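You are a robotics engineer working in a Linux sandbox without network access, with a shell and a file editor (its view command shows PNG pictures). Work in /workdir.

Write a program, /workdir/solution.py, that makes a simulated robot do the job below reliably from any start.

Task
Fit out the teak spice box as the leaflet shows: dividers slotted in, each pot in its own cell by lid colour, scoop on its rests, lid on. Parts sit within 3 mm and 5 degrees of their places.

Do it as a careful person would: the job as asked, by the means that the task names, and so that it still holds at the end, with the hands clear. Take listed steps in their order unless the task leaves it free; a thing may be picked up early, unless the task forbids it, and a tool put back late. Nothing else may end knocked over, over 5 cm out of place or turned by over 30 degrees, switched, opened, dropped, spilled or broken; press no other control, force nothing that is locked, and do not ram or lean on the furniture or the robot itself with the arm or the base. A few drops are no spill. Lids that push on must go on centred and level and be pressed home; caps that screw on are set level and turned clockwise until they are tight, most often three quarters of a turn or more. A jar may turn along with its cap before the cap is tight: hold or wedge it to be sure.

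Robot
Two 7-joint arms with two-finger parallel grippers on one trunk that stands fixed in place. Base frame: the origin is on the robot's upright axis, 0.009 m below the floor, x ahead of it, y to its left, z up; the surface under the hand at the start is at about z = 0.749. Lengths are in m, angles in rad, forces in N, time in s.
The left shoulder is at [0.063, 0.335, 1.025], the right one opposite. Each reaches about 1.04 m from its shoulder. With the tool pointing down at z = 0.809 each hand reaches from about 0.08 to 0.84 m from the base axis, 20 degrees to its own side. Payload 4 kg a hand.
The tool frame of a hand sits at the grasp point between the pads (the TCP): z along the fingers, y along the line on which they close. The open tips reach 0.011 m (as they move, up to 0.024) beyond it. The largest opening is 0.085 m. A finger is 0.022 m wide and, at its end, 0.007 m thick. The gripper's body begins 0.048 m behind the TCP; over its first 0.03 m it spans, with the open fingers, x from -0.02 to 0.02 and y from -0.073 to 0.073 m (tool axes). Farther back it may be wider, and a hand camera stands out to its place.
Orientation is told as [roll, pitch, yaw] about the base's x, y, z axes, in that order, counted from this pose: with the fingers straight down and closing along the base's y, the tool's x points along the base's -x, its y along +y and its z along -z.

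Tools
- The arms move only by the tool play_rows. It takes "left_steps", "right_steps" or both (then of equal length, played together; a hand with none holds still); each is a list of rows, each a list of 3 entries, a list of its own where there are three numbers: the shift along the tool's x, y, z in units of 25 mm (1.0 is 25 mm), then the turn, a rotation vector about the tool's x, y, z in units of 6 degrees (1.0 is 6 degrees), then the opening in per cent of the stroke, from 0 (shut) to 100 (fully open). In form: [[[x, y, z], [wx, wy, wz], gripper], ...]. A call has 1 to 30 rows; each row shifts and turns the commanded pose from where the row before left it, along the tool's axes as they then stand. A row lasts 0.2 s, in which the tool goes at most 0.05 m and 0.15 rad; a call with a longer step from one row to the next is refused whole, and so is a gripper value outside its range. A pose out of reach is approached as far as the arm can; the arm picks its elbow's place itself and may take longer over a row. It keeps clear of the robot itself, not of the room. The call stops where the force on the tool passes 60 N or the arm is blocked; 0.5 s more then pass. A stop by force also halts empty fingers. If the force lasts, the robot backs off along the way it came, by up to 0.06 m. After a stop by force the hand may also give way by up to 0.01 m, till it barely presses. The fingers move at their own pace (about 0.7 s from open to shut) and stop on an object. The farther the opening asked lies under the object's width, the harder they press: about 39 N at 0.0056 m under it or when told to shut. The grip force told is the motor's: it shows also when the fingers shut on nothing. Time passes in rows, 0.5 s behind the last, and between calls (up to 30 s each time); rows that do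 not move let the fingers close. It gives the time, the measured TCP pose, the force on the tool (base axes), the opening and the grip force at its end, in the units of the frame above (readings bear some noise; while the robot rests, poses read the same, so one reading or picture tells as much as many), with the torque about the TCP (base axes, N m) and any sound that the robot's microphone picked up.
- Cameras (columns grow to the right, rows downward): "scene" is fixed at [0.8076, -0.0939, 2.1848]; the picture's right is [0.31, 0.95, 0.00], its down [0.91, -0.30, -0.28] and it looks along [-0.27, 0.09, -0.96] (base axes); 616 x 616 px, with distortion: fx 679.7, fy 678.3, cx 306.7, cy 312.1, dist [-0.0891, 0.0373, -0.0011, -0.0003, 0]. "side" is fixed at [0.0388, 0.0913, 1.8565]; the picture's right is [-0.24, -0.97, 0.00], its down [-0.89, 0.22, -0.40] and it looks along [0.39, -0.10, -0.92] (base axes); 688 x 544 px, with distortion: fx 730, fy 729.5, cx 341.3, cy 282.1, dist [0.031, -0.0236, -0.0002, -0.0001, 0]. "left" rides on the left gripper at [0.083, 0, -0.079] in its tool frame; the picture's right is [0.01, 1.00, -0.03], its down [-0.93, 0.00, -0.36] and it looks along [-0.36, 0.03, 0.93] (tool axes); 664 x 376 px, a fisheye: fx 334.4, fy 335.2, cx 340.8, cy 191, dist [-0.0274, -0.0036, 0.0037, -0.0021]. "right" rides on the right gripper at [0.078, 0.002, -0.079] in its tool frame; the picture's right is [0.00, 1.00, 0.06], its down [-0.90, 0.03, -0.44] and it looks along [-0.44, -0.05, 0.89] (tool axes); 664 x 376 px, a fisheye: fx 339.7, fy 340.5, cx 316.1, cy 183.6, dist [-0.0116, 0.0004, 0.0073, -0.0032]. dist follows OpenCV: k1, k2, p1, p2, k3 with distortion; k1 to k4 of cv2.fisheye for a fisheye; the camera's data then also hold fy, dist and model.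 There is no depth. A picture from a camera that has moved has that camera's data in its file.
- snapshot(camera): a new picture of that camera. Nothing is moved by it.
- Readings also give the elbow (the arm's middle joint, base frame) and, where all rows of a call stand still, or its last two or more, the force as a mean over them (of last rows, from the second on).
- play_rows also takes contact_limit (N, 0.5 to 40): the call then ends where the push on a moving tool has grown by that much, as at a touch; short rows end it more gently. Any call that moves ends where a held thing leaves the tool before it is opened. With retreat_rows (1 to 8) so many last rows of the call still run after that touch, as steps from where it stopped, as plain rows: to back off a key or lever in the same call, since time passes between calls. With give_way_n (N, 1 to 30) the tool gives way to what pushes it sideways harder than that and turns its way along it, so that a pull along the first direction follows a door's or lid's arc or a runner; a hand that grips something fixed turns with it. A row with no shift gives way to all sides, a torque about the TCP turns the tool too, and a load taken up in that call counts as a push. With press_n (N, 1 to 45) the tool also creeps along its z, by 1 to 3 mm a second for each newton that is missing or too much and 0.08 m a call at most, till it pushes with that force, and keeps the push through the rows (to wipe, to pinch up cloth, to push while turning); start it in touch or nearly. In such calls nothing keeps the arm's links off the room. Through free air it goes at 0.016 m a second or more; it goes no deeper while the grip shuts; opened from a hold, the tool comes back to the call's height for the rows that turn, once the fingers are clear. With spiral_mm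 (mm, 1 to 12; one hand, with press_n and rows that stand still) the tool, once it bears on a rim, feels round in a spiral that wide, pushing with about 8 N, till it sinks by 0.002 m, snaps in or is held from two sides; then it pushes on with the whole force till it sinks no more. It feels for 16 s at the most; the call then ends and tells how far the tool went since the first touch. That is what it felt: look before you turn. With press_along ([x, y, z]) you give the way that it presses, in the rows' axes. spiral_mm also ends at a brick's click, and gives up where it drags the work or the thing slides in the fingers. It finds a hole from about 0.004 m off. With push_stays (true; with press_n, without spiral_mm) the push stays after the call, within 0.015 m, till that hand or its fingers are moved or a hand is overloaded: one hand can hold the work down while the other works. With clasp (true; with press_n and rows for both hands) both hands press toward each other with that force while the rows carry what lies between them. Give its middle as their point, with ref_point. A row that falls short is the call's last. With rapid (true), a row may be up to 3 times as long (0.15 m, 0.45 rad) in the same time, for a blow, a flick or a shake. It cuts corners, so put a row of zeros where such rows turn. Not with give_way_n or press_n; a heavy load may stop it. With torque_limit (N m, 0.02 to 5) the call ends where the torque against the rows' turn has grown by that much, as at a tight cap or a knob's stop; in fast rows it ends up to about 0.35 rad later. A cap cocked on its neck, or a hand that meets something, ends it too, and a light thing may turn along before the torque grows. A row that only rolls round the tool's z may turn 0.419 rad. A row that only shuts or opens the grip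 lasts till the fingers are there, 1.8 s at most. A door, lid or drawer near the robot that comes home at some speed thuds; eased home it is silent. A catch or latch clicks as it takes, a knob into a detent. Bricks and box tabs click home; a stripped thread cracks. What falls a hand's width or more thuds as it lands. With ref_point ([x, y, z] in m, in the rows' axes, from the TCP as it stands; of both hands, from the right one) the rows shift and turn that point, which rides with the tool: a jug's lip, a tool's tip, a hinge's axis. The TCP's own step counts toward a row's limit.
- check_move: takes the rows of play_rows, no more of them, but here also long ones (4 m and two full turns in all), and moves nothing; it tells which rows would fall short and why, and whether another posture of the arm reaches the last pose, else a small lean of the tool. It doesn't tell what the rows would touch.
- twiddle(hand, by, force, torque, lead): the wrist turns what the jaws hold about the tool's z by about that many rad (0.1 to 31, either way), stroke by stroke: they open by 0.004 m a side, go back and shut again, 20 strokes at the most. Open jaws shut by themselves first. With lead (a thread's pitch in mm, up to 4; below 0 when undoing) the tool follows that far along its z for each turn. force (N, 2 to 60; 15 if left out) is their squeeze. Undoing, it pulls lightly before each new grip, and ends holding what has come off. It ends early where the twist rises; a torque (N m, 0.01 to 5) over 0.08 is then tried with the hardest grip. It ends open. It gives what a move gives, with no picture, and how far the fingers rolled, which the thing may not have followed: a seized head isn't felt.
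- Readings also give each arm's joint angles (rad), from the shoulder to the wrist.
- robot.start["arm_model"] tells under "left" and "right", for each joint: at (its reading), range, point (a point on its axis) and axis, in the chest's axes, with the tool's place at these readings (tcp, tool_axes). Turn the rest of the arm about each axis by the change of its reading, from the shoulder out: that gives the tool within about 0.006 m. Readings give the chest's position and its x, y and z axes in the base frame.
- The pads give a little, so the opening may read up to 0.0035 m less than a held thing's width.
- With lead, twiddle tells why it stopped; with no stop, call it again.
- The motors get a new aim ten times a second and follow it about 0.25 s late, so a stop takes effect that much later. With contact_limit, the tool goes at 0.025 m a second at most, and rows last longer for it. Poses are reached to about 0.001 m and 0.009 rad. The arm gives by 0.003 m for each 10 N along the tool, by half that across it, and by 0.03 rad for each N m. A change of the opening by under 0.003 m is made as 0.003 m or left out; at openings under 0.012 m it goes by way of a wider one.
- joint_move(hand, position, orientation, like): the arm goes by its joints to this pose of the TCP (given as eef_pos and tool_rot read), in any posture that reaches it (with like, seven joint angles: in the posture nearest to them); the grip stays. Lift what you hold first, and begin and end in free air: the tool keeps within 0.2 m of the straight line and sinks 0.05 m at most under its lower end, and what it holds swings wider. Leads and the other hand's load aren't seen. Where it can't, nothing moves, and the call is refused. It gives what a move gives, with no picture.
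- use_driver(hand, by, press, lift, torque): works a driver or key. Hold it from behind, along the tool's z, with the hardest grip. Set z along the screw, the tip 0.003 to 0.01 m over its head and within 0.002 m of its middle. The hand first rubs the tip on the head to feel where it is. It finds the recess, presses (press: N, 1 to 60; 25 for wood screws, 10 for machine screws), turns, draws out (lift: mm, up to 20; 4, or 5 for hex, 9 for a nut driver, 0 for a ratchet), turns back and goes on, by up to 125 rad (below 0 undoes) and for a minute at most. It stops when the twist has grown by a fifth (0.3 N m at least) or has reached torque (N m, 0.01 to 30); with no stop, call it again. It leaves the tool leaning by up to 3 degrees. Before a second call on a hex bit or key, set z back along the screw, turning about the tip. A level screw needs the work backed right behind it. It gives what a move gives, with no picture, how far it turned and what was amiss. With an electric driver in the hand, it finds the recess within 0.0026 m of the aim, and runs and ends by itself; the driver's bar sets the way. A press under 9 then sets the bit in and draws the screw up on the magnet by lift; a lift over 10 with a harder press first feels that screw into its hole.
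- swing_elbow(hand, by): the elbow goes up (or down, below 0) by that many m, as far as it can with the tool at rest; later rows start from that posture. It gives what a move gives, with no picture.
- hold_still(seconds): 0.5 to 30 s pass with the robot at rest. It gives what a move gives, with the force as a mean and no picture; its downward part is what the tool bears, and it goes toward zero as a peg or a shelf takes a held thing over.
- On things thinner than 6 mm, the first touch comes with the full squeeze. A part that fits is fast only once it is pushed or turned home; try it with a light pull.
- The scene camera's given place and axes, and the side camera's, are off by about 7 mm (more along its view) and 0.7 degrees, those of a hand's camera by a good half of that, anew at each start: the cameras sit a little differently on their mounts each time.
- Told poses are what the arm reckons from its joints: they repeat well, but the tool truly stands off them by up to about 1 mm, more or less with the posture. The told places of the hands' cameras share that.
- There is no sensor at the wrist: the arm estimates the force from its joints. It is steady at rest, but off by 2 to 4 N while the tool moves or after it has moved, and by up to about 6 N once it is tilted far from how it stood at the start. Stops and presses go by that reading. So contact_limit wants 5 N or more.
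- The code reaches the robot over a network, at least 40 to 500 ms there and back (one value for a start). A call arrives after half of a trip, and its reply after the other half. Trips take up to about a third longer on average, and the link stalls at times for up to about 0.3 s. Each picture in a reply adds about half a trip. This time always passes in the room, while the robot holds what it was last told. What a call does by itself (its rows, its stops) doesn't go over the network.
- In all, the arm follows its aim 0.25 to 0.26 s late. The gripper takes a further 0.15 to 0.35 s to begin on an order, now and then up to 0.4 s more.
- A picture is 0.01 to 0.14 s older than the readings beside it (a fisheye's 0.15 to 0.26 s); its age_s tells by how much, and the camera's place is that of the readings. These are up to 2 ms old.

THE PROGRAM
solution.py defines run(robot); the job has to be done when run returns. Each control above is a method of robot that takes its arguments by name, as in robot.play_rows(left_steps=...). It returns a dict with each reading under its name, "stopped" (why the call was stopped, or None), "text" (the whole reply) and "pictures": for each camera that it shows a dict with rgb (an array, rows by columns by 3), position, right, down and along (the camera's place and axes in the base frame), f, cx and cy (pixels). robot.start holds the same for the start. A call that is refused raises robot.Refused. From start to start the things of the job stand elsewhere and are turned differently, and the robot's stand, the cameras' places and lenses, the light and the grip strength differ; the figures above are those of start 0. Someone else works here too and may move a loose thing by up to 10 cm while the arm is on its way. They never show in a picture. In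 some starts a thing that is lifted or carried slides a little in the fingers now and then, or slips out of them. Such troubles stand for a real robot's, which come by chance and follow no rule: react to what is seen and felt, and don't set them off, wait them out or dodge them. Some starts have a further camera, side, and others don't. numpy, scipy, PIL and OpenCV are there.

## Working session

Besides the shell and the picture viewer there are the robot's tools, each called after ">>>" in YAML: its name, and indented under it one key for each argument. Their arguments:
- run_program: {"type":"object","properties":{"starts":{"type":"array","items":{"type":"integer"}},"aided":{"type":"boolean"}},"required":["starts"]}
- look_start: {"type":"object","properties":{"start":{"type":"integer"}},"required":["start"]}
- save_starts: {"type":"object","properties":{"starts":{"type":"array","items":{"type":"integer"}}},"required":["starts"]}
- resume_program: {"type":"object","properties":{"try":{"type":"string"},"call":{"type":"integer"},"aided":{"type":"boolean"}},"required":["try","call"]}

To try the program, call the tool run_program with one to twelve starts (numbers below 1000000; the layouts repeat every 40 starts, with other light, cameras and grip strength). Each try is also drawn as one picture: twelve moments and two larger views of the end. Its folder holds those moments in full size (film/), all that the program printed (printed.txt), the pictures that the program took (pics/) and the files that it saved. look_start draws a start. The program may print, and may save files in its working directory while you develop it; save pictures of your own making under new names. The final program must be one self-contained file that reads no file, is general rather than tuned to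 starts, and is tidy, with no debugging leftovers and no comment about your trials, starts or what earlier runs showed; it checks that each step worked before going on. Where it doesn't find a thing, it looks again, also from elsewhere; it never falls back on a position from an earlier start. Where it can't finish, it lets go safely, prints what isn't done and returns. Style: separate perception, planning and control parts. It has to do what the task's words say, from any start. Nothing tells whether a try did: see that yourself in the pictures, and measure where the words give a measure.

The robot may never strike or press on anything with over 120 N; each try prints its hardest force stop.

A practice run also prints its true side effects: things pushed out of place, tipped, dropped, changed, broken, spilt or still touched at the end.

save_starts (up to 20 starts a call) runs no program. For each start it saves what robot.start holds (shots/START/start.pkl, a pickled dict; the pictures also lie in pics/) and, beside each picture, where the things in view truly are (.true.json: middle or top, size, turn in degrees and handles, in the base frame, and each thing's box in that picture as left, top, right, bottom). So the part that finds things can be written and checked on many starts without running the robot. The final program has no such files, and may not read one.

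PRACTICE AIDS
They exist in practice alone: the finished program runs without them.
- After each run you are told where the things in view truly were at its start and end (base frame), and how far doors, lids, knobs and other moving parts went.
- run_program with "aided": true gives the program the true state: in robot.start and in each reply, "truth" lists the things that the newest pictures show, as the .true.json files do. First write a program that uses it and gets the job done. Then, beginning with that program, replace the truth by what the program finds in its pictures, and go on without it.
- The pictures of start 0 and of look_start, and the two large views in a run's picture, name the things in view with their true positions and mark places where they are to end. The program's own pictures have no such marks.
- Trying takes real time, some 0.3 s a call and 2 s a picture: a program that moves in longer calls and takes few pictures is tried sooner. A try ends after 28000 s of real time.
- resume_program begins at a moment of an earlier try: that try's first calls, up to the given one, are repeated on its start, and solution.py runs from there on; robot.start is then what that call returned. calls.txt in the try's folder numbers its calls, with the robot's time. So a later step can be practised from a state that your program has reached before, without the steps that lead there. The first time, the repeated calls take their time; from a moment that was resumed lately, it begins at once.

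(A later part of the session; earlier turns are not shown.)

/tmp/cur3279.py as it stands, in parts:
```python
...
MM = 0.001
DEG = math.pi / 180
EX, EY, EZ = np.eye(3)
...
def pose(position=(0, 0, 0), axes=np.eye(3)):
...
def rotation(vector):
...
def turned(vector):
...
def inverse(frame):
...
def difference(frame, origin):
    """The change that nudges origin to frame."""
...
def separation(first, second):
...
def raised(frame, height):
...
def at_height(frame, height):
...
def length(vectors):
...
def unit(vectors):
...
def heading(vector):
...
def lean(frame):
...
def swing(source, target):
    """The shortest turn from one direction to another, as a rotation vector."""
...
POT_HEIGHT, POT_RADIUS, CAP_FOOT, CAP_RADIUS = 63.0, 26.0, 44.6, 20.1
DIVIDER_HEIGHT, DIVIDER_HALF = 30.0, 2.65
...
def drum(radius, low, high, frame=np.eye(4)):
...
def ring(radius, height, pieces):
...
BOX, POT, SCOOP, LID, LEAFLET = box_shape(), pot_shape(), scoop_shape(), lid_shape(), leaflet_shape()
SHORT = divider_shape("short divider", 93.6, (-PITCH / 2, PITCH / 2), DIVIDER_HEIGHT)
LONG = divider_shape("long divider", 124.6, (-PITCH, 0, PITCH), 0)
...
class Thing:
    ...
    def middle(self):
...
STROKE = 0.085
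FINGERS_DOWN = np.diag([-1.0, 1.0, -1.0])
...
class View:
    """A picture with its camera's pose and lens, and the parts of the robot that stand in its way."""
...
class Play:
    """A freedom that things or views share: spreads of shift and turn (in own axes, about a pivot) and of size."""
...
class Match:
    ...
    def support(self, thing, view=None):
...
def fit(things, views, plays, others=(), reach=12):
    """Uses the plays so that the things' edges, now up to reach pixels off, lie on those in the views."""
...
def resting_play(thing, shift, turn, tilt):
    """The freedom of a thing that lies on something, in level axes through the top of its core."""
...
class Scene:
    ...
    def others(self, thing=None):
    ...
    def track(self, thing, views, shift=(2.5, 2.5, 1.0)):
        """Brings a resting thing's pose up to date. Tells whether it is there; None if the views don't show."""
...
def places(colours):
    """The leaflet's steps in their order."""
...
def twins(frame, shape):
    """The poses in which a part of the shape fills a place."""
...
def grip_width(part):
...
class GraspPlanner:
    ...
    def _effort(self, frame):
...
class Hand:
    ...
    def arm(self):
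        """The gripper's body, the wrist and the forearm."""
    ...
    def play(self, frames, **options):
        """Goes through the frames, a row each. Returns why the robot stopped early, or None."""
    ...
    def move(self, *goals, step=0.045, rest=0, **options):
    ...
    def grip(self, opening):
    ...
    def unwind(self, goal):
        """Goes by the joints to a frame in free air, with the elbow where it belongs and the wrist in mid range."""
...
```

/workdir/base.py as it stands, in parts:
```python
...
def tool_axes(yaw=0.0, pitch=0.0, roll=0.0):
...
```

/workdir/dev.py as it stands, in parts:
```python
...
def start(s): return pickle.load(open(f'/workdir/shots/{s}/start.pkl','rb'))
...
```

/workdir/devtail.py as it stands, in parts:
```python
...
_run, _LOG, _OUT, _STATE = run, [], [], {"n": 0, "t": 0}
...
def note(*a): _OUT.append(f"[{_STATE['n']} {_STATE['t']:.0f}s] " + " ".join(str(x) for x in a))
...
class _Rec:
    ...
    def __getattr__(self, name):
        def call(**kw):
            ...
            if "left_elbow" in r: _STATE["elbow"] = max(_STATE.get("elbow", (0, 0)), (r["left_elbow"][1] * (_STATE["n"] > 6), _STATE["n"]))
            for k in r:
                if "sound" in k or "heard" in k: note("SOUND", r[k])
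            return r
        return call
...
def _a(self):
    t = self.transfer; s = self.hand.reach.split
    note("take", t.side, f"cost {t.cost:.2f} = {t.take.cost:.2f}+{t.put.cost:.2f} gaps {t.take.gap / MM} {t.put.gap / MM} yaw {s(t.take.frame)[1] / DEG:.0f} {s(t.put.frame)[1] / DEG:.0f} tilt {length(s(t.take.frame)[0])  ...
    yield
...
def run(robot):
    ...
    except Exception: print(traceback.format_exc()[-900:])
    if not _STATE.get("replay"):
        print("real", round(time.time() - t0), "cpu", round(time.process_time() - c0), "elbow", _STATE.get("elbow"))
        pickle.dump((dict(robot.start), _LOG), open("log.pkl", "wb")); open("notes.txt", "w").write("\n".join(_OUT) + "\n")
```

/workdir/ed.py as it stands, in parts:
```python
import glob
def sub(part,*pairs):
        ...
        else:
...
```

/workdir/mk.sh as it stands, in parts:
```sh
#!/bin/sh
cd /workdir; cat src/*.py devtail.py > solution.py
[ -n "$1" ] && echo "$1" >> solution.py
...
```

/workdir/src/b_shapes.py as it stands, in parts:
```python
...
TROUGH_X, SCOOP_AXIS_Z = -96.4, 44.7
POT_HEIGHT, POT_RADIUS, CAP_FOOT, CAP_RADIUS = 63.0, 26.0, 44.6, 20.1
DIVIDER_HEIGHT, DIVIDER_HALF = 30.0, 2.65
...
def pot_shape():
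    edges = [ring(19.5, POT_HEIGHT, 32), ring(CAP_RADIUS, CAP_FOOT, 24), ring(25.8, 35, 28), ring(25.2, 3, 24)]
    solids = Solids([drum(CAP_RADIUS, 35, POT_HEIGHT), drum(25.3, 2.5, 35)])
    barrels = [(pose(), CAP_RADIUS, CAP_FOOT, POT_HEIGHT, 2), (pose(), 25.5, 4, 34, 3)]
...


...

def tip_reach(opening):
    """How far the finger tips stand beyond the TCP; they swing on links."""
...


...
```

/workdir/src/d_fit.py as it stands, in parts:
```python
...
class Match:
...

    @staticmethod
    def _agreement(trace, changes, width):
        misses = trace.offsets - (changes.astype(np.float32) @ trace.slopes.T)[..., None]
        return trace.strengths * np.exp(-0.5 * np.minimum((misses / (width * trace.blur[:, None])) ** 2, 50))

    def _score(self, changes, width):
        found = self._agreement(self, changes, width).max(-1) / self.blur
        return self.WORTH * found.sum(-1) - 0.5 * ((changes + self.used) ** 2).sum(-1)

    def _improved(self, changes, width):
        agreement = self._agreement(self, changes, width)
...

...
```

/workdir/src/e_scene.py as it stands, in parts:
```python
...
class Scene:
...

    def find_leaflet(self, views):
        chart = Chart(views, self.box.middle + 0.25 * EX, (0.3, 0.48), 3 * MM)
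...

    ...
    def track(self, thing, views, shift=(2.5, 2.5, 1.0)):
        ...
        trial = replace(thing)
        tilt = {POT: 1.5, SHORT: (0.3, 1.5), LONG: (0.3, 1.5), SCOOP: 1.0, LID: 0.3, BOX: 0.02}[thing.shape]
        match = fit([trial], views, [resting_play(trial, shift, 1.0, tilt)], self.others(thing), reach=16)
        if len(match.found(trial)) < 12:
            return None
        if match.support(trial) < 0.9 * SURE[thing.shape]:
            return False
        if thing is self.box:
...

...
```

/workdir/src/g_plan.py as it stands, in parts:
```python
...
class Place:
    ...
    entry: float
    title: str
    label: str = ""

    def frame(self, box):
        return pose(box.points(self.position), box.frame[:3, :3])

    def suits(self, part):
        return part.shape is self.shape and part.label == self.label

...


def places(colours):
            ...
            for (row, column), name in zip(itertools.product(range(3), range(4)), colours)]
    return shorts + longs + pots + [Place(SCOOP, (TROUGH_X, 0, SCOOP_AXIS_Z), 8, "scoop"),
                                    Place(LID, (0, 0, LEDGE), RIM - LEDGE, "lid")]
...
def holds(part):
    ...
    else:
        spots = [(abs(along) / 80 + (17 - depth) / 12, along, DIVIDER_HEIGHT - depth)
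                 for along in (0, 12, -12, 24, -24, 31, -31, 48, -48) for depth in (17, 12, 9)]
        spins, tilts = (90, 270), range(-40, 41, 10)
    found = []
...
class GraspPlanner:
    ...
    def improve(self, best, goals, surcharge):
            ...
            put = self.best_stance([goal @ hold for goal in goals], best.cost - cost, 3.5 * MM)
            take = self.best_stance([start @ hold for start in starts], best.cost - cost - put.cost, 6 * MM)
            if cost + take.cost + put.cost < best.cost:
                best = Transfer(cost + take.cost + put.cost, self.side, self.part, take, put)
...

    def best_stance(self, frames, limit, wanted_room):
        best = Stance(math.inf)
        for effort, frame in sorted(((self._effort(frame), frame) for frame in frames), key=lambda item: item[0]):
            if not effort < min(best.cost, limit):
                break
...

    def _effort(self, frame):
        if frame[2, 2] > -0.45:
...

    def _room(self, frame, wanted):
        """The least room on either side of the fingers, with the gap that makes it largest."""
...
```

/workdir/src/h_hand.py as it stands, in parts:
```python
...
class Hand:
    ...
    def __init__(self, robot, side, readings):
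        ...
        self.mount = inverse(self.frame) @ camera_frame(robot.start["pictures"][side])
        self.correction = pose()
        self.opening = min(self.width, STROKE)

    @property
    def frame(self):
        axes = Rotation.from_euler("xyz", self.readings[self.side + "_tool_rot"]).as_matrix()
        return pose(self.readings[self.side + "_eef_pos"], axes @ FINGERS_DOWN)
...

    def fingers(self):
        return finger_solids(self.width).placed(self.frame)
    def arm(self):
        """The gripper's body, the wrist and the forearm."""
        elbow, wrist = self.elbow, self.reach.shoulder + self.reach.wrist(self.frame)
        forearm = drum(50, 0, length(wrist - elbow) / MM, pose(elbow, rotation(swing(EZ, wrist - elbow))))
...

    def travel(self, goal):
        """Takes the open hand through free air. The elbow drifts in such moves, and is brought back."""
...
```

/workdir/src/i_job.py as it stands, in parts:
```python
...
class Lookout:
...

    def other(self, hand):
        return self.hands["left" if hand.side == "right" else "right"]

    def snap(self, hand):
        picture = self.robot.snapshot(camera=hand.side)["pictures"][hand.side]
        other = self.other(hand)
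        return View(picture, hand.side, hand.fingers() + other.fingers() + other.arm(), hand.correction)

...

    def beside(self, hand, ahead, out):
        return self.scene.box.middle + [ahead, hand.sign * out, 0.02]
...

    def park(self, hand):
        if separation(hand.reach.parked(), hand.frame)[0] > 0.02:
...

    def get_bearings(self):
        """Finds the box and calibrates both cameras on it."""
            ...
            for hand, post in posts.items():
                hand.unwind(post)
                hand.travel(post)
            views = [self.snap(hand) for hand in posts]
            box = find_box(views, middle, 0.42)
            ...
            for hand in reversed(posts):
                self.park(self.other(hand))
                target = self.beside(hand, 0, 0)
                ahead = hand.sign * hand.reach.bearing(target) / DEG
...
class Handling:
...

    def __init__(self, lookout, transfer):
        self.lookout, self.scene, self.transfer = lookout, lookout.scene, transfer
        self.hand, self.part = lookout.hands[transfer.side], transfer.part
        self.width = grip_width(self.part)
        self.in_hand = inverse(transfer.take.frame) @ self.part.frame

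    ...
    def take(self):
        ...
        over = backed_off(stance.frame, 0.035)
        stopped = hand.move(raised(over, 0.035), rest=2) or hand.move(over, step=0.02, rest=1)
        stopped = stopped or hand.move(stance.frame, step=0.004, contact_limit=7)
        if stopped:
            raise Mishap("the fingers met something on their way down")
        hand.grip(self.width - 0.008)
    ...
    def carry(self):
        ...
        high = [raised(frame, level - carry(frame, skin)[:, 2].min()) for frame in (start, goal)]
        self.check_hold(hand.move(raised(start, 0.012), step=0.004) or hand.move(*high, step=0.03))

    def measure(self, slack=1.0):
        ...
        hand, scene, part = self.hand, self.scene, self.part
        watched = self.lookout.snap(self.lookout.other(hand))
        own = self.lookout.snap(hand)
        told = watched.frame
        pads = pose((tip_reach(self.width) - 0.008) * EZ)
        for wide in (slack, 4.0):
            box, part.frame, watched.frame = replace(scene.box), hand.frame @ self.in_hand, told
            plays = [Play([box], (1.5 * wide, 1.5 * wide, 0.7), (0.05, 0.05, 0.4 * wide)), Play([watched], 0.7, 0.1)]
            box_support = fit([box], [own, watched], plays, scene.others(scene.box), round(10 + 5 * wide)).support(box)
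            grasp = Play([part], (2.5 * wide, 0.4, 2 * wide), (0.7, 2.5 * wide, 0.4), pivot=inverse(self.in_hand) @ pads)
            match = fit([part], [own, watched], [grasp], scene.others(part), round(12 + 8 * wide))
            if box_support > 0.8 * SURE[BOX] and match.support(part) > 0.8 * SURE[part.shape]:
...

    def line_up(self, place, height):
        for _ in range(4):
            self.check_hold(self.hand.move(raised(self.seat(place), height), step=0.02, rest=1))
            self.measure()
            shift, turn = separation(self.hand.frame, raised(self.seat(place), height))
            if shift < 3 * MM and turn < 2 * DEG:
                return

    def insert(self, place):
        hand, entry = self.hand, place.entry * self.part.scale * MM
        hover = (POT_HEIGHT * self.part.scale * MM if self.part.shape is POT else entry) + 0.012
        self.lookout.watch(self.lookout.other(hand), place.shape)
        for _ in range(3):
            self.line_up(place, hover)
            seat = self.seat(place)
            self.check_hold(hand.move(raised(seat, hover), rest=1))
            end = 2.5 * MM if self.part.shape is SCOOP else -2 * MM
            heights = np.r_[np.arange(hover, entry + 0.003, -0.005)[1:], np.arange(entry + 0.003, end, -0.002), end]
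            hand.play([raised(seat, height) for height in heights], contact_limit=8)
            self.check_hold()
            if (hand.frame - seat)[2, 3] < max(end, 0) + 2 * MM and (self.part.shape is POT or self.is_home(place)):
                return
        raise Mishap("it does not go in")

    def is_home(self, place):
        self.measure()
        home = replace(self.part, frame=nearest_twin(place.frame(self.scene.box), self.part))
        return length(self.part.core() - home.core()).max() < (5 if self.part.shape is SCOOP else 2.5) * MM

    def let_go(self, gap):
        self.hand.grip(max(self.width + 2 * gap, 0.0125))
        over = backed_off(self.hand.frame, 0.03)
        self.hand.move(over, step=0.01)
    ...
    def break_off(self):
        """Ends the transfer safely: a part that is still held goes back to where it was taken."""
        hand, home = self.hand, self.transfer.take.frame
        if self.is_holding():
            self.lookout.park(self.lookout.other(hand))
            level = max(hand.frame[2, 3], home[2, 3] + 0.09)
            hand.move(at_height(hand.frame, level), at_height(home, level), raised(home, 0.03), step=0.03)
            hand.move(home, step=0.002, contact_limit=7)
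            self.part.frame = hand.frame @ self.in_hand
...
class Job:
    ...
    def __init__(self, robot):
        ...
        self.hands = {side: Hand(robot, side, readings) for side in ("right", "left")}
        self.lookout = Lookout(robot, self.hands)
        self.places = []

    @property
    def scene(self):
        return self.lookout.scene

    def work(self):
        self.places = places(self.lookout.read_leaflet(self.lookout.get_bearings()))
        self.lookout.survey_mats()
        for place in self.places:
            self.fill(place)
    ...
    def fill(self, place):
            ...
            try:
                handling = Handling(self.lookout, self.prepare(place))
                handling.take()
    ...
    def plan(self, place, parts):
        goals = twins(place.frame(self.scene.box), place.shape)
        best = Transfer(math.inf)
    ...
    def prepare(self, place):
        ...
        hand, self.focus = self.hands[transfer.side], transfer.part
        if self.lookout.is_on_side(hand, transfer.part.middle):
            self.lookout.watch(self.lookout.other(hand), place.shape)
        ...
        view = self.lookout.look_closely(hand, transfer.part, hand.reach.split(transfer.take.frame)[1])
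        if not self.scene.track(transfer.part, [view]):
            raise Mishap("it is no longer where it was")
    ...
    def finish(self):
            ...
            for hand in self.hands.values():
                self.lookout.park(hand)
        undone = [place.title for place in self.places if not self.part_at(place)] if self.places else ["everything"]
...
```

```bash
cd /workdir && grep -A3 "== back long" runs/009_start{4,5}/notes.txt | grep take; python tl.py 009/4 120 125 "long" | cut -c1-110 | uniq | head -22; python tl.py 009/3 107 112 short | cut -c1-100| grep -v "0.4[0-9]*, -0.[01]"; grep -B4 -A6 "^.171 431s" runs/009_start4/notes.txt | cut -c1-150 | head -9;  python tl.py 009/4 160 172 salt | cut -c1-100
```

```text
runs/009_start4/notes.txt-[116 307s] take left cost 1.05 = 0.29+0.29 gaps 9.0 6.0 yaw -98 -262 tilt 10 10 hold [  0.   -32.72  37.81]
runs/009_start5/notes.txt-[122 276s] take left cost 0.88 = 0.36+0.14 gaps 9.0 6.0 yaw -86 -263 tilt 10 10 hold [ -0.   -26.41  38.  ]
120 play_ l 2 320.4 [0.517, 0.2859, 0.7772] 0.0053 [0.2, -0.6, 1.5] []
       long divider [0.483, 0.305, 0.753] 91.0 0
       long divider [0.522, 0.32, 0.753] 82.0 0
121 play_ l 8 322.9 [0.5169, 0.2854, 0.7894] 0.0053 [-0.2, -0.9, -1.3] []
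       long divider [0.483, 0.305, 0.753] 91.0 0
       long divider [0.522, 0.319, 0.765] 82.0 0
122 play_ l 30 329.9 [0.6651, 0.0779, 0.852] 0.0053 [-0.4, -0.8, 0.5] []
       long divider [0.483, 0.305, 0.753] 91.0 0
       long divider [0.685, 0.053, 0.828] -52.0 3
123 play_ l 6 331.9 [0.6989, 0.031, 0.8518] 0.0053 [-0.7, 0.0, -0.3] []
       long divider [0.483, 0.305, 0.753] 91.0 0
       long divider [0.704, -0.001, 0.83] -82.0 4
124 play_ l 5 333.8 [0.6984, 0.0305, 0.8218] 0.0053 [0.7, -0.9, 2.1] []
       long divider [0.483, 0.305, 0.753] 91.0 0
       long divider [0.704, -0.002, 0.8] -82.0 4
125 snaps r 0
       long divider [0.483, 0.305, 0.753] 91.0 0
       long divider [0.704, -0.002, 0.8] -82.0 4
107 play_ r 13 237.8 [0.3465, -0.3466, 0.7859] 0.0165 [0.5, 0.2, -1.2] []
       short divider [0.354, -0.304, 0.762] 82.0 0
108 play_ r 2 239.3 [0.3467, -0.3466, 0.7859] 0.0048 [1.5, 0.1, -0.8] []
       short divider [0.353, -0.304, 0.762] 81.0 0
109 play_ r 8 241.5 [0.3466, -0.3475, 0.7973] 0.0048 [0.2, -0.4, -3.6] []
       short divider [0.353, -0.305, 0.77] 82.0 4
110 play_ r 25 247.0 [0.4438, 0.032, 0.86] 0.0048 [-1.1, 0.2, -1.0] []
       short divider [0.486, 0.03, 0.83] -4.0 7
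111 play_ r 5 248.8 [0.4441, 0.0324, 0.8291] 0.0048 [-0.7, 0.0, 0.1] []
       short divider [0.486, 0.03, 0.799] -4.0 8
112 snaps l 0
       short divider [0.486, 0.03, 0.799] -4.0 8
[158 395s] ===== blue pot
[162 411s] track blue True pot sup 0.75 0.75/64 moved [ 0.78 -0.43  1.32 -1.11 -0.88 -0.02]
[162 411s] take left cost 1.02 = 0.15+0.14 gaps 9.0 6.0 yaw -195 -217 tilt 32 30 hold [-8.17  2.19 68.6 ]
[166 422s]   width 38.4 of 38.3 err [ 0.74  0.56  0.34 -0.16  0.11 -0.06]
[171 431s]    fit box sup 0.80 0.63/21 0.81/119 moved [ 0.71  0.75  0.09  0.01  0.   -0.  ]
[171 431s]    fit pot sup 0.74 0.67/34 0.74/44 moved [-1.41  2.72  0.57  2.81  1.23  0.52]
[174 434s]    fit box sup 0.78 0.57/17 0.80/127 moved [-0.07 -0.27 -0.05  0.01  0.    0.05]
[174 434s]    fit pot sup 0.77 0.69/34 0.78/45 moved [ 0.8  -0.04  0.35  0.   -0.82  0.2 ]
[176 443s]   inserted [ 0.04  0.47  1.76 -0.17 -0.27 -0.  ] force [-1.0, 0.2, 4.2] width 38.4
160 play_ r 20 406.7 [0.5663, -0.2231, 0.9802] 0.0852 [-1.8, -2.4, 1.6] []
       salt pot [0.624, 0.197, 0.769] -54.0 0
161 play_ l 17 411.0 [0.6224, 0.2004, 0.8745] 0.0852 [-0.2, -1.3, 2.1] []
162 snaps l 0
163 play_ l 10 414.5 [0.6153, 0.1979, 0.8779] 0.0564 [-0.1, -1.2, -1.0] []
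164 play_ l 5 416.4 [0.615, 0.1976, 0.8421] 0.0564 [0.3, 0.0, -0.2] []
165 play_ l 13 419.9 [0.6163, 0.1988, 0.808] 0.0564 [0.0, -0.7, -0.4] []
166 play_ l 2 422.0 [0.6161, 0.1987, 0.8078] 0.0384 [0.0, -0.6, -0.5] []
167 play_ l 8 424.5 [0.6159, 0.198, 0.8194] 0.0384 [0.6, -0.9, -1.6] []
       salt pot [0.624, 0.196, 0.781] -54.0 0
168 play_ l 22 429.7 [0.7378, -0.0799, 0.8782] 0.0384 [-0.1, 0.3, -1.0] []
       salt pot [0.744, -0.083, 0.839] -76.0 2
169 play_ l 4 431.4 [0.7386, -0.0815, 0.8832] 0.0384 [0.1, -1.4, -2.4] []
       salt pot [0.744, -0.085, 0.844] -76.0 2
170 snaps r 0
       salt pot [0.744, -0.085, 0.843] -76.0 2
171 snaps l 0
172 play_ l 4 434.2 [0.7391, -0.0788, 0.8808] 0.0384 [0.5, -0.6, -0.9] []
       salt pot [0.746, -0.084, 0.842] -76.0 2
```

```bash
cd /workdir && grep -E "^.(190|222) " runs/009_start1/notes.txt | cut -c1-150; grep RESULT runs/009_start{4,5}/notes.txt | grep pot | cut -d' ' -f5- | head -24; python - <<'E'
from rp import *
s,L=load('009/4'); m=s['arm_model']['left']; print(m['tool_axes'],s['left_tool_rot'],m['axis'][6]); print(s['arm_model'].keys())
s,L=load('009/5'); T={}
for n,k,c in L:
    for o in c.get('truth') or []: T[o['name']]=o
for k in ('salt pot','teak spice box'): print({a:b for a,b in T[k].items() if a!='box'})
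print(list(T))
E
```

```text
[190 505s] track blue True pot sup 0.70 0.73/52 0.58/32 moved [-1.04 -1.44 -1.77 -1.09  1.18 -0.01]
[190 505s] PRINT blue pot: it does not sit in its place
[222 581s] track red True pot sup 0.63 0.67/50 0.53/35 moved [-1.52 -2.14 -2.03 -1.65  0.86  0.01]
[222 581s] PRINT red pot: it does not sit in its place
RESULT blue pot [-2.44 -0.69  0.5   0.1   0.95 -0.  ]
RESULT red pot [ 0.98  0.18  0.92 -0.41 -0.83  0.  ]
RESULT black pot [ 2.44 -0.89  1.01 -0.01 -1.92  0.  ]
RESULT yellow pot [ 0.95 -0.37 -0.45 -0.58 -0.95  0.  ]
RESULT orange pot [ 0.77 -1.85  0.59 -0.87 -0.16 -0.  ]
RESULT purple pot [ 1.89 -0.18  1.   -0.55 -1.28  0.  ]
RESULT white pot [ 2.42 -0.29  0.76 -0.23 -1.11  0.  ]
RESULT green pot [ 1.73 -1.13  0.71 -0.21 -1.2   0.  ]
RESULT grey pot [ 0.11 -0.7   1.23 -0.93 -0.46 -0.  ]
RESULT teal pot [-0.44 -0.45  0.82 -0.66 -1.    0.  ]
RESULT pink pot [ 1.46 -1.82  0.47 -1.2   0.08 -0.  ]
RESULT brown pot [ 2.12  0.3   1.02 -0.22 -1.02  0.  ]
RESULT blue pot [ 1.69 -1.99 -0.34 -0.37 -1.03 -0.  ]
RESULT red pot [ 0.29 -0.24 -0.45 -0.57 -0.85 -0.  ]
RESULT black pot [ 1.38 -0.2  -0.19  0.09 -1.58 -0.  ]
RESULT yellow pot [ 0.52 -1.82 -0.6  -0.75 -0.03  0.  ]
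RESULT orange pot [-1.73 -0.02 -1.77  0.63  1.21  0.  ]
RESULT purple pot [ 1.06 -1.27 -0.64 -0.11 -1.38 -0.  ]
RESULT white pot [ 1.51 -1.35 -0.06 -0.11 -1.16 -0.  ]
RESULT green pot [ 1.81 -0.86 -0.37 -0.49 -1.   -0.  ]
RESULT grey pot [ 1.17  0.1  -0.91 -0.75 -1.1  -0.  ]
RESULT teal pot [ 1.28 -1.61 -0.69 -1.1  -0.7   0.  ]
RESULT pink pot [ 2.1  -0.51 -0.18 -0.37 -1.12 -0.  ]
RESULT brown pot [ 2.13  0.52 -0.67 -0.28 -1.42 -0.  ]
[[-1.0, -0.0019, -0.0021], [-0.0019, 1.0, -0.0021], [0.0021, -0.0021, -1.0]] [-0.002, -0.002, 0.002] [0.0021, -0.0021, -1.0]
dict_keys(['left', 'right'])
{'name': 'salt pot', 'centre': [0.734, -0.066, 0.79], 'size': [0.051, 0.051, 0.061], 'yaw': -133.0, 'tilt': 0, 'foot_top_z': [0.759, 0.82]}
{'name': 'teak spice box', 'centre': [0.648, 0.016, 0.771], 'size': [0.271, 0.243, 0.043], 'yaw': -84.0, 'tilt': 0, 'foot_top_z': [0.749, 0.792]}
['teak spice box', 'short divider', 'long divider', 'turmeric pot', 'pepper pot', 'chilli pot', 'salt pot', 'cardamom pot', 'urad dal pot', 'cloves pot', 'toor dal pot', 'cumin pot', 'hing pot']
```

```bash
cd /workdir && ls runs/009_start5 runs/009_start5/film | head -40; ls runs/009_start5/pics | tail -4; tail -3 runs/009_start5/calls.txt | cut -c1-200; du -sh runs/*; df -h . | tail -1
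```

```text
runs/009_start5:
calls.txt
film
film.png
fits.pkl
log.pkl
notes.txt
pics
printed.txt
solution.py

runs/009_start5/film:
00_0s.png
01_35s.png
02_75s.png
03_112s.png
04_164s.png
05_212s.png
06_303s.png
07_389s.png
08_538s.png
09_668s.png
10_867s.png
11_917s.png
495_left.json
495_left.png
499_left.json
499_left.png
449 911.0 s play_rows
450 911.1 s snapshot
451 916.5 s play_rows
17M	runs/003_start0
47M	runs/005_start0
27M	runs/006_start1
28M	runs/006_start2
28M	runs/006_start26
28M	runs/006_start29
33M	runs/007_start0
82M	runs/008_start0
54M	runs/008_start1
85M	runs/008_start2
74M	runs/009_start0
92M	runs/009_start1
129M	runs/009_start2
68M	runs/009_start26
92M	runs/009_start3
44M	runs/009_start39
155M	runs/009_start4
177M	runs/009_start5
/dev/vda        252G  2.9G   79G   4% /
```

```bash
cd /workdir && cat > src/f_reach.py <<'E'


# ======================================================================================
# Planning: reach and paths
# ======================================================================================

def pointing_down(yaw, pitch=0.0):
    return rotation(yaw * EZ) @ rotation(pitch * EY) @ FINGERS_DOWN


def gap_between(points, others):
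    return length(points[:, None] - others).min()


class Reach:
    """Where one arm works at ease, judged by its joint angles with the elbow up.

    A rack hangs on the wall beside the left shoulder, so that arm leans its elbow inward and stays behind a fence.
    """

    def __init__(self, start, side):
        model = start["arm_model"][side]
        self.sign, self.elbow_in = (1, 24 * DEG) if side == "left" else (-1, 0.0)
        self.points, self.axes = np.add(model["point"], start["chest position"]), unit(np.array(model["axis"]))
        self.angles = np.array(model["at"])
        self.tool = pose(np.add(model["tcp"], start["chest position"]), tool_axes(start[side + "_tool_rot"]))
        self.shoulder = self.points[1]
        self.upper, self.fore, self.hand = length(np.diff([*self.points[1::2], self.tool[:3, 3]], axis=0))
        self.limits = np.array(model["range"])[:, 1]
        self.nearest = length(self.upper * EX + self.fore * rotation(self.limits[3] * EZ)[:, 0]) + 0.012
        self.farthest = self.upper + self.fore - 0.012
        self.fence = np.array([0.55, self.shoulder[1] - 0.015])

    def fence_by(self, box):
        """Sets the fence's corner by the box, which tells where in the room the robot stands."""
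        self.fence = np.array([box.middle[0] - 0.19, max(box.middle[1] + 0.385, self.fence[1])])

    def overhang(self, point):
        if self.sign < 0:
            return -1.0
        return point[1] - self.fence[1] - np.clip(point[0] - self.fence[0], 0, 0.17)

    def wrist(self, frame):
        return frame[:3, 3] - self.hand * frame[:3, 2]

    def bearing(self, point):
        return heading(point - self.shoulder)

    def margin(self, frame):
        span = length(self.wrist(frame) - self.shoulder)
        return min(span - self.nearest, self.farthest - span)

    def _elbow_axes(self, frame):
        """Toward the wrist, and square to that upward and inward."""
        ahead = unit(self.wrist(frame) - self.shoulder)
        inward = unit(np.cross(ahead, EZ))
        return np.array([ahead, np.cross(inward, ahead), self.sign * inward])

    def _links(self, frame):
        """The upper arm and the forearm, with the elbow where it belongs."""
        axes = self._elbow_axes(frame)
        span = np.clip(length(self.wrist(frame) - self.shoulder), self.nearest, self.farthest)
        along = (span ** 2 + self.upper ** 2 - self.fore ** 2) / (2 * span)
        off = math.sqrt(self.upper ** 2 - along ** 2)
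        upper = np.array([along, off * math.cos(self.elbow_in), off * math.sin(self.elbow_in)]) @ axes
        return np.array([upper, span * axes[0] - upper])

    def skeleton(self, frame, elbow=None):
        """Points along the arm, the hand and its camera."""
        elbow = self.shoulder + self._links(frame)[0] if elbow is None else elbow
        corners = [self.shoulder, elbow, self.wrist(frame), *carry(frame, [(0, 0, -0.03), (0.08, 0, -0.09)])]
        return np.vstack([np.linspace(first, second, 8) for first, second in zip(corners, corners[1:])])

    def joints(self, frame):
        links = unit(self._links(frame))
        bend = swing(*links)
        upper, fore = (np.c_[np.cross(unit(bend), link), unit(bend), link] for link in links)
        first, last = (Rotation.from_matrix(turn).as_euler("ZYZ")
                       for turn in (upper, fore.T @ frame[:3, :3] * [-1, -1, 1]))
        return np.r_[first, length(bend), last] * [-self.sign, 1, self.sign, 1, self.sign, 1, self.sign]

    def strain(self, frame):
        """0 at ease, about 1 close to a joint's end or in an awkward posture, infinite out of reach."""
        margin, wrist = self.margin(frame), self.wrist(frame)
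        overhang, crowding = self.overhang(wrist), 0.24 - length((wrist - self.shoulder * [1, -1, 1])[:2])
        if margin < 0 or overhang > 0.005 or crowding > 0:
            return math.inf
        joints = self.joints(frame)
        spare = self.limits - np.abs(joints)
        forward = joints[1] * math.cos(self.sign * joints[0] + self.bearing(wrist))
        troubles = [1 - margin / 0.04, 1.3 - spare[5] / 0.25, 1.3 - spare[6] / 0.55, 1.5 - joints[5] / 0.2,
                    1 - forward / 0.12, 0.5 + overhang / 0.03, 1 + crowding / 0.05]
        return (np.maximum(troubles, 0) ** 2).sum() if spare.min() > 0.03 else math.inf

    def _forward(self, angles):
        """The tool's frame at the joint angles, with the places and axes of the joints."""
        chain, points, axes = pose(), [], []
        for point, axis, change in zip(self.points, self.axes, angles - self.angles):
            points.append(carry(chain, point))
            axes.append(chain[:3, :3] @ axis)
            chain = chain @ pose(point) @ turned(axis * change) @ pose(-point)
        return chain @ self.tool, np.array(points), np.array(axes)

    def easy_stretch(self, angles, frames):
        """How many of the frames the arm follows, moving its joints the least, before its elbow has drifted off."""
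        for count, frame in enumerate(frames):
            for share in (0.4, 1.0, 1.0):
                tool, points, axes = self._forward(angles)
                jacobian = np.c_[np.cross(axes, tool[:3, 3] - points), axes].T
                angles = angles + share * np.linalg.lstsq(jacobian, difference(frame, tool), rcond=1e-3)[0]
            _, upward, inward = self._elbow_axes(frame) @ (points[3] - self.shoulder)
            drift = (math.atan2(inward, upward) - self.elbow_in) / DEG
            cramped = (self.limits - np.abs(angles)).min() < 0.05 and abs(drift) > 5
            if abs(drift) > 32 or cramped or (drift < -5 and self.overhang(points[3]) > 0):
                return count
        return len(frames)

    def split(self, frame):
        """The tool's yaw, counted within the wrist's range, and its lean as a rotation vector in the yawed axes."""
        slant, bearing = swing(-EZ, frame[:3, 2]), self.bearing(self.wrist(frame))
        yaw = heading(-rotation(-slant) @ frame[:3, 0])
        return (yaw - bearing) % (-2 * math.pi) + bearing, rotation(-yaw * EZ) @ slant

    def drawn_in(self, frame):
        """The frame, shifted level until the wrist gets there and is behind the fence."""
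        frame = pose(-max(self.overhang(self.wrist(frame)) - 0.005, 0) * EY) @ frame
        wrist = self.wrist(frame) - self.shoulder
        span = np.clip(length(wrist), self.nearest - 0.005, self.farthest + 0.005)
        level = wrist * [1, 1, 0]
        return pose(unit(level) * math.sqrt(max(span ** 2 - wrist[2] ** 2, 1e-4)) - level) @ frame

    def path(self, start, goal, step):
        """Frames from start to goal, at most a step apart, that set off and arrive softly."""
        first, last = (np.hstack([frame[:3, 3], *self.split(frame)]) for frame in (start, goal))
        change = last - first
        if separation(start, goal)[1] < 0.6:
            change[3] = math.remainder(change[3], 2 * math.pi)
        even = max(length(change[:3]) / step, (abs(change[3]) + length(change[4:])) / 0.13, 1.0)
        count = math.ceil(even) + (4 if even > 2 else 2)
        speeds = np.minimum(np.minimum(np.arange(1, count + 1), np.arange(count, 0, -1)), 3)
        states = first + np.outer(np.cumsum(speeds) / speeds.sum(), change)
        frames = [pose(state[:3], rotation(state[3] * EZ) @ rotation(state[4:]) @ FINGERS_DOWN) for state in states]
        return [self.drawn_in(frame) for frame in frames[:-1]] + [goal]

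    def parked(self):
        """High above the table, out of the other arm's way."""
        axes = rotation(-55 * DEG * EY) @ pointing_down(-math.pi)
        return pose(self.shoulder + [0.41, -0.04, 0.46] + self.hand * axes[:, 2], axes)


def facing(mount, target, distance, axes):
    """The tool's frame, with these axes, whose camera looks at the target."""
    sight = mount[:3, :3] @ unit(np.array([0, -0.05, 1]))
    return pose(target - axes @ (mount[:3, 3] + distance * sight), axes)


def looking(reach, mount, target, distance, axes):
    """A frame that faces the target, swung about it as far as the reach demands."""
    hinge = unit(np.cross(EZ, target - reach.shoulder))
    swings = sorted(itertools.product(range(-45, 46, 3), range(0, 25, 6)), key=length)
    frames = [facing(mount, target, distance, rotation((out * hinge + reach.sign * inward * EX) * DEG) @ axes)
              for out, inward in swings]
    easy = next((frame for frame in frames if reach.margin(frame) > 0.025 and reach.strain(frame) < 0.8), None)
    return reach.drawn_in(min(frames, key=reach.strain)) if easy is None else easy


def watch_post(reach, mount, now, target, worker, worker_skeleton):
    """A frame that faces the other hand's load from the side, as squarely to that hand's pads as there is room for."""
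    options = []
    for azimuth, pitch, distance, roll in itertools.product(range(75, 166, 15), (-30, -18, -5), (0.32, 0.39, 0.48),
                                                            range(-90, 91, 45)):
        frame = facing(mount, target, distance, pointing_down((reach.sign * azimuth - 180) * DEG, pitch * DEG))
        sight = unit(target - carry(frame, mount[:3, 3]))
        frame = facing(mount, target, distance, rotation(roll * DEG * sight) @ frame[:3, :3])
        options.append((8 * distance + abs(roll) / 120 - 2 * abs(sight @ worker[:3, 1]) - sight[2], frame))
    best = (math.inf, reach.parked())
    for cost, frame in sorted(options, key=lambda option: option[0]):
        if cost >= best[0]:
            break
        crowding = max(0.0, 0.21 - gap_between(reach.skeleton(frame), worker_skeleton)) / 0.025
        cost += reach.strain(frame) + crowding ** 2 + 0.4 * separation(frame, now)[1]
        best = min(best, (cost, frame), key=lambda option: option[0])
    return best[1]
E
python - <<'E'
from ed import sub
sub('b','ring(25.8, 35, 28), ring(25.2, 3, 24)','ring(25.7, 35.3, 28), ring(25.3, 3.1, 24)','63.0, 26.0, 44.6, 20.1','63.0, 26.0, 45.0, 20.1',
 'drum(CAP_RADIUS, 35, POT_HEIGHT), drum(25.3, 2.5, 35)','drum(CAP_RADIUS, 35.3, POT_HEIGHT), drum(25.3, 2.5, 35.3)',
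 '''def tip_reach(opening):''','''def tool_axes(angles):
    return Rotation.from_euler("xyz", angles).as_matrix() @ FINGERS_DOWN


def tip_reach(opening):''')
sub('h',
 '''        self.correction = pose()
''','''        self.correction = pose()
        self.partner = None
''',
 ('''        axes = Rotation.from_euler''','''    @property
    def width'''),'''        return pose(self.readings[self.side + "_eef_pos"], tool_axes(self.readings[self.side + "_tool_rot"]))

''',
 '''    def fingers(self):''','''    @property
    def is_gripping(self):
        return self.opening < self.width - 0.003

    def skeleton(self):
        return self.reach.skeleton(self.frame, self.elbow)

    def fingers(self):''',
 'self.reach.shoulder + self.reach.wrist(self.frame)','self.reach.wrist(self.frame)',
 ('    def travel(self, goal):',None),'''    def easy_stretch(self, frames):
        return self.reach.easy_stretch(np.array(self.readings[self.side + "_joint angles"]), frames)

    def is_at(self, frame, tolerance=0.008):
        shift, turn = separation(self.frame, frame)
        return shift < tolerance and turn < 5 * tolerance

    def travel(self, goal, step=0.045, right_of_way=True):
        """A long move through free air. The other hand makes way, and the elbow is brought back as it drifts."""
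        frames = self.reach.path(self.frame, goal, step)
        swept = np.vstack([self.reach.skeleton(frame) for frame in frames[::-2]])
        if right_of_way and not self.partner.is_gripping and gap_between(swept, self.partner.skeleton()) < 0.16:
            self.partner.park()
        for _ in range(5):
            easy = self.easy_stretch(frames)
            if easy == len(frames):
                break
            stopped = self.move(frames[easy - 1], step=step) if easy > 2 else None
            if stopped:
                return stopped
            self.unwind(frames[easy])
            frames = self.reach.path(self.frame, goal, step)
        return self.play(frames + [goal] * 2)

    def go_empty(self, goal, right_of_way=True):
        self.opening = STROKE
        if not self.is_at(goal):
            self.travel(goal, right_of_way=right_of_way)

    def park(self):
        self.go_empty(self.reach.parked(), right_of_way=False)
''')
sub('g',
 '''    title: str
    label: str = ""
''','''    title: str
    label: str = ""
    drop: float = 0.0       # how far above it the fingers may have to let go
''',
 '8, "scoop")','8, "scoop", drop=5 * MM)',
 ('        spots = [(abs(along) / 80','        spins, tilts = (90, 270), range(-40'),'''        spots = [((along / 22) ** 2 + (17 - depth) / 12, along, DIVIDER_HEIGHT - depth)
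                 for along in (0, 10, -10, 18, -18, 21, -21, 31, -31, 48, -48) for depth in (17, 12, 9)]
''',
 '''            take = self.best_stance([start @ hold for start in starts], best.cost - cost - put.cost, 6 * MM)
''','''            if put.frame is None:
                continue
            take = self.best_stance([start @ hold for start in starts], best.cost - cost - put.cost, 6 * MM, put.frame)
''',
 'def best_stance(self, frames, limit, wanted_room):','def best_stance(self, frames, limit, wanted_room, onward=None):',
 '''        for effort, frame in sorted(((self._effort(frame), frame) for frame in frames), key=lambda item: item[0]):
''','''        efforts = [(self._effort(frame, onward), frame) for frame in frames]
        for effort, frame in sorted(efforts, key=lambda item: item[0]):
''',
 ('    def _effort(self, frame):','    def _room'),'''    def _effort(self, frame, onward):
        if frame[2, 2] > -0.45:
            return math.inf
        reach, yaw = self.reach, self.reach.split(frame)[0]
        roll = yaw - reach.bearing(reach.wrist(frame)) + math.pi
        spin = 0.0 if onward is None else yaw - reach.split(onward)[0]
        strain = max(reach.strain(frame), reach.strain(raised(frame, self.LIFT)))
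        return 2 * strain + 0.1 * roll ** 2 + 0.04 * spin ** 2 + (1 + frame[2, 2])

''')
sub('e',
 '''        tilt = {POT: 1.5, SHORT: (0.3, 1.5), LONG: (0.3, 1.5), SCOOP: 1.0, LID: 0.3, BOX: 0.02}[thing.shape]
''','''        tilt = {POT: 1.5, SHORT: (0.3, 1.5), LONG: (0.3, 1.5), SCOOP: 1.0, LID: 0.3, BOX: 0.02}[thing.shape]
        if thing.shape is POT:
            fit([trial], views, [resting_play(trial, shift, 1.0, 2.0)], self.others(thing), reach=16)
            if lean(trial.frame) < 2.5 * DEG:
                trial.frame, tilt = pose(trial.middle - POT_HEIGHT / 2 * trial.scale * MM * EZ), 0.05
''',
 '''    def find_leaflet(self, views):''','''    def landmark(self, fitted):
        """The box as one thing with the top edges of the dividers that are fitted at these places."""
        edges = [BOX.edges]
        for place in fitted:
            frame = twins(pose(np.multiply(place.position, MM)), place.shape)[0]
            tops = place.shape.edges[place.shape.edges[:, 2] > (DIVIDER_HEIGHT - 1) * MM]
            edges.append(np.c_[carry(frame, tops[:, :3]), tops[:, 3:] @ frame[:3, :3].T])
        return replace(self.box, shape=replace(BOX, edges=np.vstack(edges)))

    def find_leaflet(self, views):''')
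sub('i',
 ('    def other(self, hand):','    def snap'),'',
 ('''        other = self.other(hand)
        return View''','    def beside'),'''        blockers = hand.fingers() + hand.partner.fingers() + hand.partner.arm()
        return View(picture, hand.side, blockers, hand.correction)

    @staticmethod
    def aim(hand, target, distance, yaw, pitch):
        """The frame for a look. The yaw (degrees) tells how far the camera stands from ahead toward its arm's side."""
        axes = pointing_down((hand.sign * yaw - 180) * DEG, pitch * DEG)
        return looking(hand.reach, hand.mount, target, distance, axes)

    def look(self, hand, *aim):
        hand.go_empty(self.aim(hand, *aim))
        return self.snap(hand)

    def look_closely(self, hand, part, yaw):
        """A look before a grasp with that yaw. A long part is seen broadside instead, so that both its ends show."""
        if part.shape in (SHORT, LONG, SCOOP):
            easiest = hand.reach.bearing(part.middle) - math.pi
            yaw = easiest + math.remainder(heading(part.frame[:3, 1]) + math.pi / 2 - easiest, math.pi)
        distance = {LONG: 0.23, LID: 0.32}.get(part.shape, 0.21)
        return self.look(hand, part.middle, distance, hand.sign * (yaw / DEG + 180), 8)

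''',
 ('    def park(self, hand):','    def get_bearings'),'''    @staticmethod
    def watch(worker, frame, target):
        """Stands the other hand where it sees what the worker, at that frame, holds at the target."""
        hand, skeleton = worker.partner, worker.reach.skeleton(frame)
        post = watch_post(hand.reach, hand.mount, hand.frame, target, frame,
                          np.vstack([skeleton, worker.skeleton()]) if worker.is_gripping else skeleton)
        if not hand.is_at(post, 0.03):
            hand.go_empty(post)

''',
 '''                hand.unwind(post)
                hand.travel(post)
''','''                hand.unwind(post)
                hand.grip(STROKE)
''',
 '''                self.park(self.other(hand))
                target = self.beside(hand, 0, 0)''','''                hand.reach.fence_by(box)
                hand.partner.park()
                target = self.beside(hand, 0, 0)''',
 '''            self.park(self.other(hand))
            target = leaflet''','''            hand.partner.park()
            target = leaflet''',
 '''        self.park(self.other(hand))
        views =''','''        hand.partner.park()
        views =''',
 '''    def __init__(self, lookout, transfer):
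        self.lookout, self.scene, self.transfer = lookout, lookout.scene, transfer
''','''    def __init__(self, lookout, transfer, grid):
        self.lookout, self.scene, self.transfer, self.grid = lookout, lookout.scene, transfer, grid
''',
 '''        self.width = grip_width(self.part)
''','''        self.width, self.origin = grip_width(self.part), self.part.frame
''',
 '''        stopped = hand.move(raised(over, 0.035), rest=2) or hand.move(over, step=0.02, rest=1)
        stopped = stopped or hand.move(stance.frame, step=0.004, contact_limit=7)
        if stopped:
''','''        if hand.travel(raised(over, 0.035)) or hand.move(over, step=0.02, rest=1) or not hand.is_at(over):
            raise Mishap("the hand does not get there")
        if hand.move(stance.frame, step=0.004, contact_limit=7):
''',
 '''        self.check_hold(hand.move(raised(start, 0.012), step=0.004) or hand.move(*high, step=0.03))
''','''        self.check_hold(hand.move(raised(start, 0.012), step=0.004))
        frames = hand.reach.path(*high, 0.03)
        if hand.easy_stretch(frames) < len(frames):
            high = [raised(frame, 0.04) for frame in high]
        self.check_hold(hand.move(high[0], step=0.03) or hand.travel(high[1], step=0.03))
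''',
 'self.lookout.snap(self.lookout.other(hand))','self.lookout.snap(hand.partner)',
 'replace(scene.box), hand.frame','scene.landmark(self.grid), hand.frame',
 '''            box_support = fit([box], [own, watched], plays, scene.others(scene.box), round(10 + 5 * wide)).support(box)
            grasp = Play([part], (2.5 * wide, 0.4, 2 * wide), (0.7, 2.5 * wide, 0.4), pivot=inverse(self.in_hand) @ pads)
''','''            box_support = fit([box], [own, watched], plays, blockers, round(10 + 5 * wide)).support(box)
            grasp = Play([part], (2.5 * wide, 0.4, 2 * wide), (0.7, 2.5 * wide, 0.4), pivot=pads)
''',
 '''        pads = pose((tip_reach(self.width) - 0.008) * EZ)
''','''        pads = inverse(self.in_hand) @ pose((tip_reach(self.width) - 0.008) * EZ)
        blockers = [replace(other, frame=raised(other.frame, -0.003)) if other.shape in (SHORT, LONG) and self.grid
                    else other for other in scene.others(scene.box)]
''',
 ('    def line_up(self','    def is_home'),'''    def line_up(self, place, height):
        hand = self.hand
        for _ in range(4):
            goal = raised(self.seat(place), height)
            self.check_hold(hand.move(goal, step=0.02, rest=1))
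            if not hand.is_at(goal):
                raise Mishap("the hand does not get there")
            self.lookout.watch(hand, goal, self.part.middle)
            self.measure()
            shift, turn = separation(hand.frame, raised(self.seat(place), height))
            if shift < 3 * MM and turn < 2 * DEG:
                return

    def insert(self, place):
        hand, entry = self.hand, place.entry * self.part.scale * MM + 0.004
        for aside in (0 * EX, 0 * EX, EX, -EX, EY, -EY):
            self.line_up(place, place.hover(self.part.scale))
            seat = pose(1.5 * MM * self.scene.box.frame[:3, :3] @ aside) @ self.seat(place)
            self.check_hold(hand.move(at_height(seat, hand.frame[2, 3] - 0.002)))
            if not hand.move(raised(seat, entry), step=0.005, contact_limit=8):
                hand.play([raised(seat, height) for height in np.arange(entry - MM, -3 * MM, -2 * MM)], contact_limit=8)
            self.check_hold()
            if (hand.frame - seat)[2, 3] < place.drop + 3 * MM and (self.part.shape is POT or self.is_home(place)):
                return
        raise Mishap("it does not go in")

''',
 '(5 if self.part.shape is SCOOP else 2.5) * MM','place.drop + 2.5 * MM',
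 '''        self.hand.grip(max(self.width + 2 * gap, 0.0125))
''','''        if self.part.shape is SCOOP:
            self.hand.move(raised(self.hand.frame, 1.5 * MM))
        self.hand.grip(max(self.width + 2 * gap, 0.0125))
''',
 '''self.hand, self.transfer.take.frame
        if self.is_holding():
            self.lookout.park(self.lookout.other(hand))
''','''self.hand, self.origin @ inverse(self.in_hand)
        if self.is_holding():
''',
 '''            hand.move(at_height(hand.frame, level), at_height(home, level), raised(home, 0.03), step=0.03)
''','''            for frame in (at_height(hand.frame, level), at_height(home, level), raised(home, 0.03)):
                hand.travel(frame, step=0.03)
''',
 '''        self.lookout = Lookout(robot, self.hands)
''','''        self.hands["left"].partner, self.hands["right"].partner = self.hands.values()
        self.lookout = Lookout(robot, self.hands)
''',
 'handling = Handling(self.lookout, self.prepare(place))','''grid = [] if place.shape in (SHORT, LONG) else self.places[:5]
                handling = Handling(self.lookout, self.prepare(place), grid)''',
 ('''        if self.lookout.is_on_side(hand, transfer.part.middle):''','        if not self.scene.track(transfer.part'),'''        hover = place.hover(transfer.part.scale)
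        self.lookout.watch(hand, raised(transfer.put.frame, hover),
                           carry(transfer.put.frame @ inverse(transfer.take.frame), transfer.part.middle) + hover * EZ)
        view = self.lookout.look_closely(hand, transfer.part, hand.reach.split(transfer.take.frame)[0])
''',
 'self.lookout.park(hand)','hand.park()')
sub('g','''    def suits(self''','''    def hover(self, scale):
        """How far above it a part is held while it is lined up."""
        return (POT_HEIGHT if self.shape is POT else self.entry) * scale * MM + 0.012

    def suits(self''')
sub('i','goals = twins(place.frame(self.scene.box), place.shape)','goals = twins(raised(place.frame(self.scene.box), place.drop), place.shape)')
sub('devtail.py','yaw {s(t.take.frame)[1] / DEG:.0f} {s(t.put.frame)[1] / DEG:.0f} tilt {length(s(t.take.frame)[0]) / DEG:.0f} {length(s(t.put.frame)[0]) / DEG:.0f}','yaw {s(t.take.frame)[0] / DEG:.0f} {s(t.put.frame)[0] / DEG:.0f} tilt {length(s(t.take.frame)[1]) / DEG:.0f} {length(s(t.put.frame)[1]) / DEG:.0f}',
 '''            for k in r:
                if "sound" in k or "heard" in k: note("SOUND", r[k])
''','''            for l in r.get("text", "").split("\\n"):
                if any(w in l for w in ("leant", "out of reach", "sound", "heard", "thud")): note("TEXT", l[:150])
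''',
 '''    if not _STATE.get("replay"):
        print("real"''','''    if not _STATE.get("replay"):
        if "truth" in robot.start:
            for c in robot.start["pictures"]:
                if c in ("scene", "side"): _Rec(robot).snapshot(camera=c)
        print("real"''')
E
grep -n "self.other\|lookout.other\|\.park(" src/i_job.py; ./mk.sh 'Job.ATTEMPTS=2'
```

```text
71:                hand.partner.park()
87:            hand.partner.park()
98:        hand.partner.park()
328:                hand.park()
1700 solution.py
```

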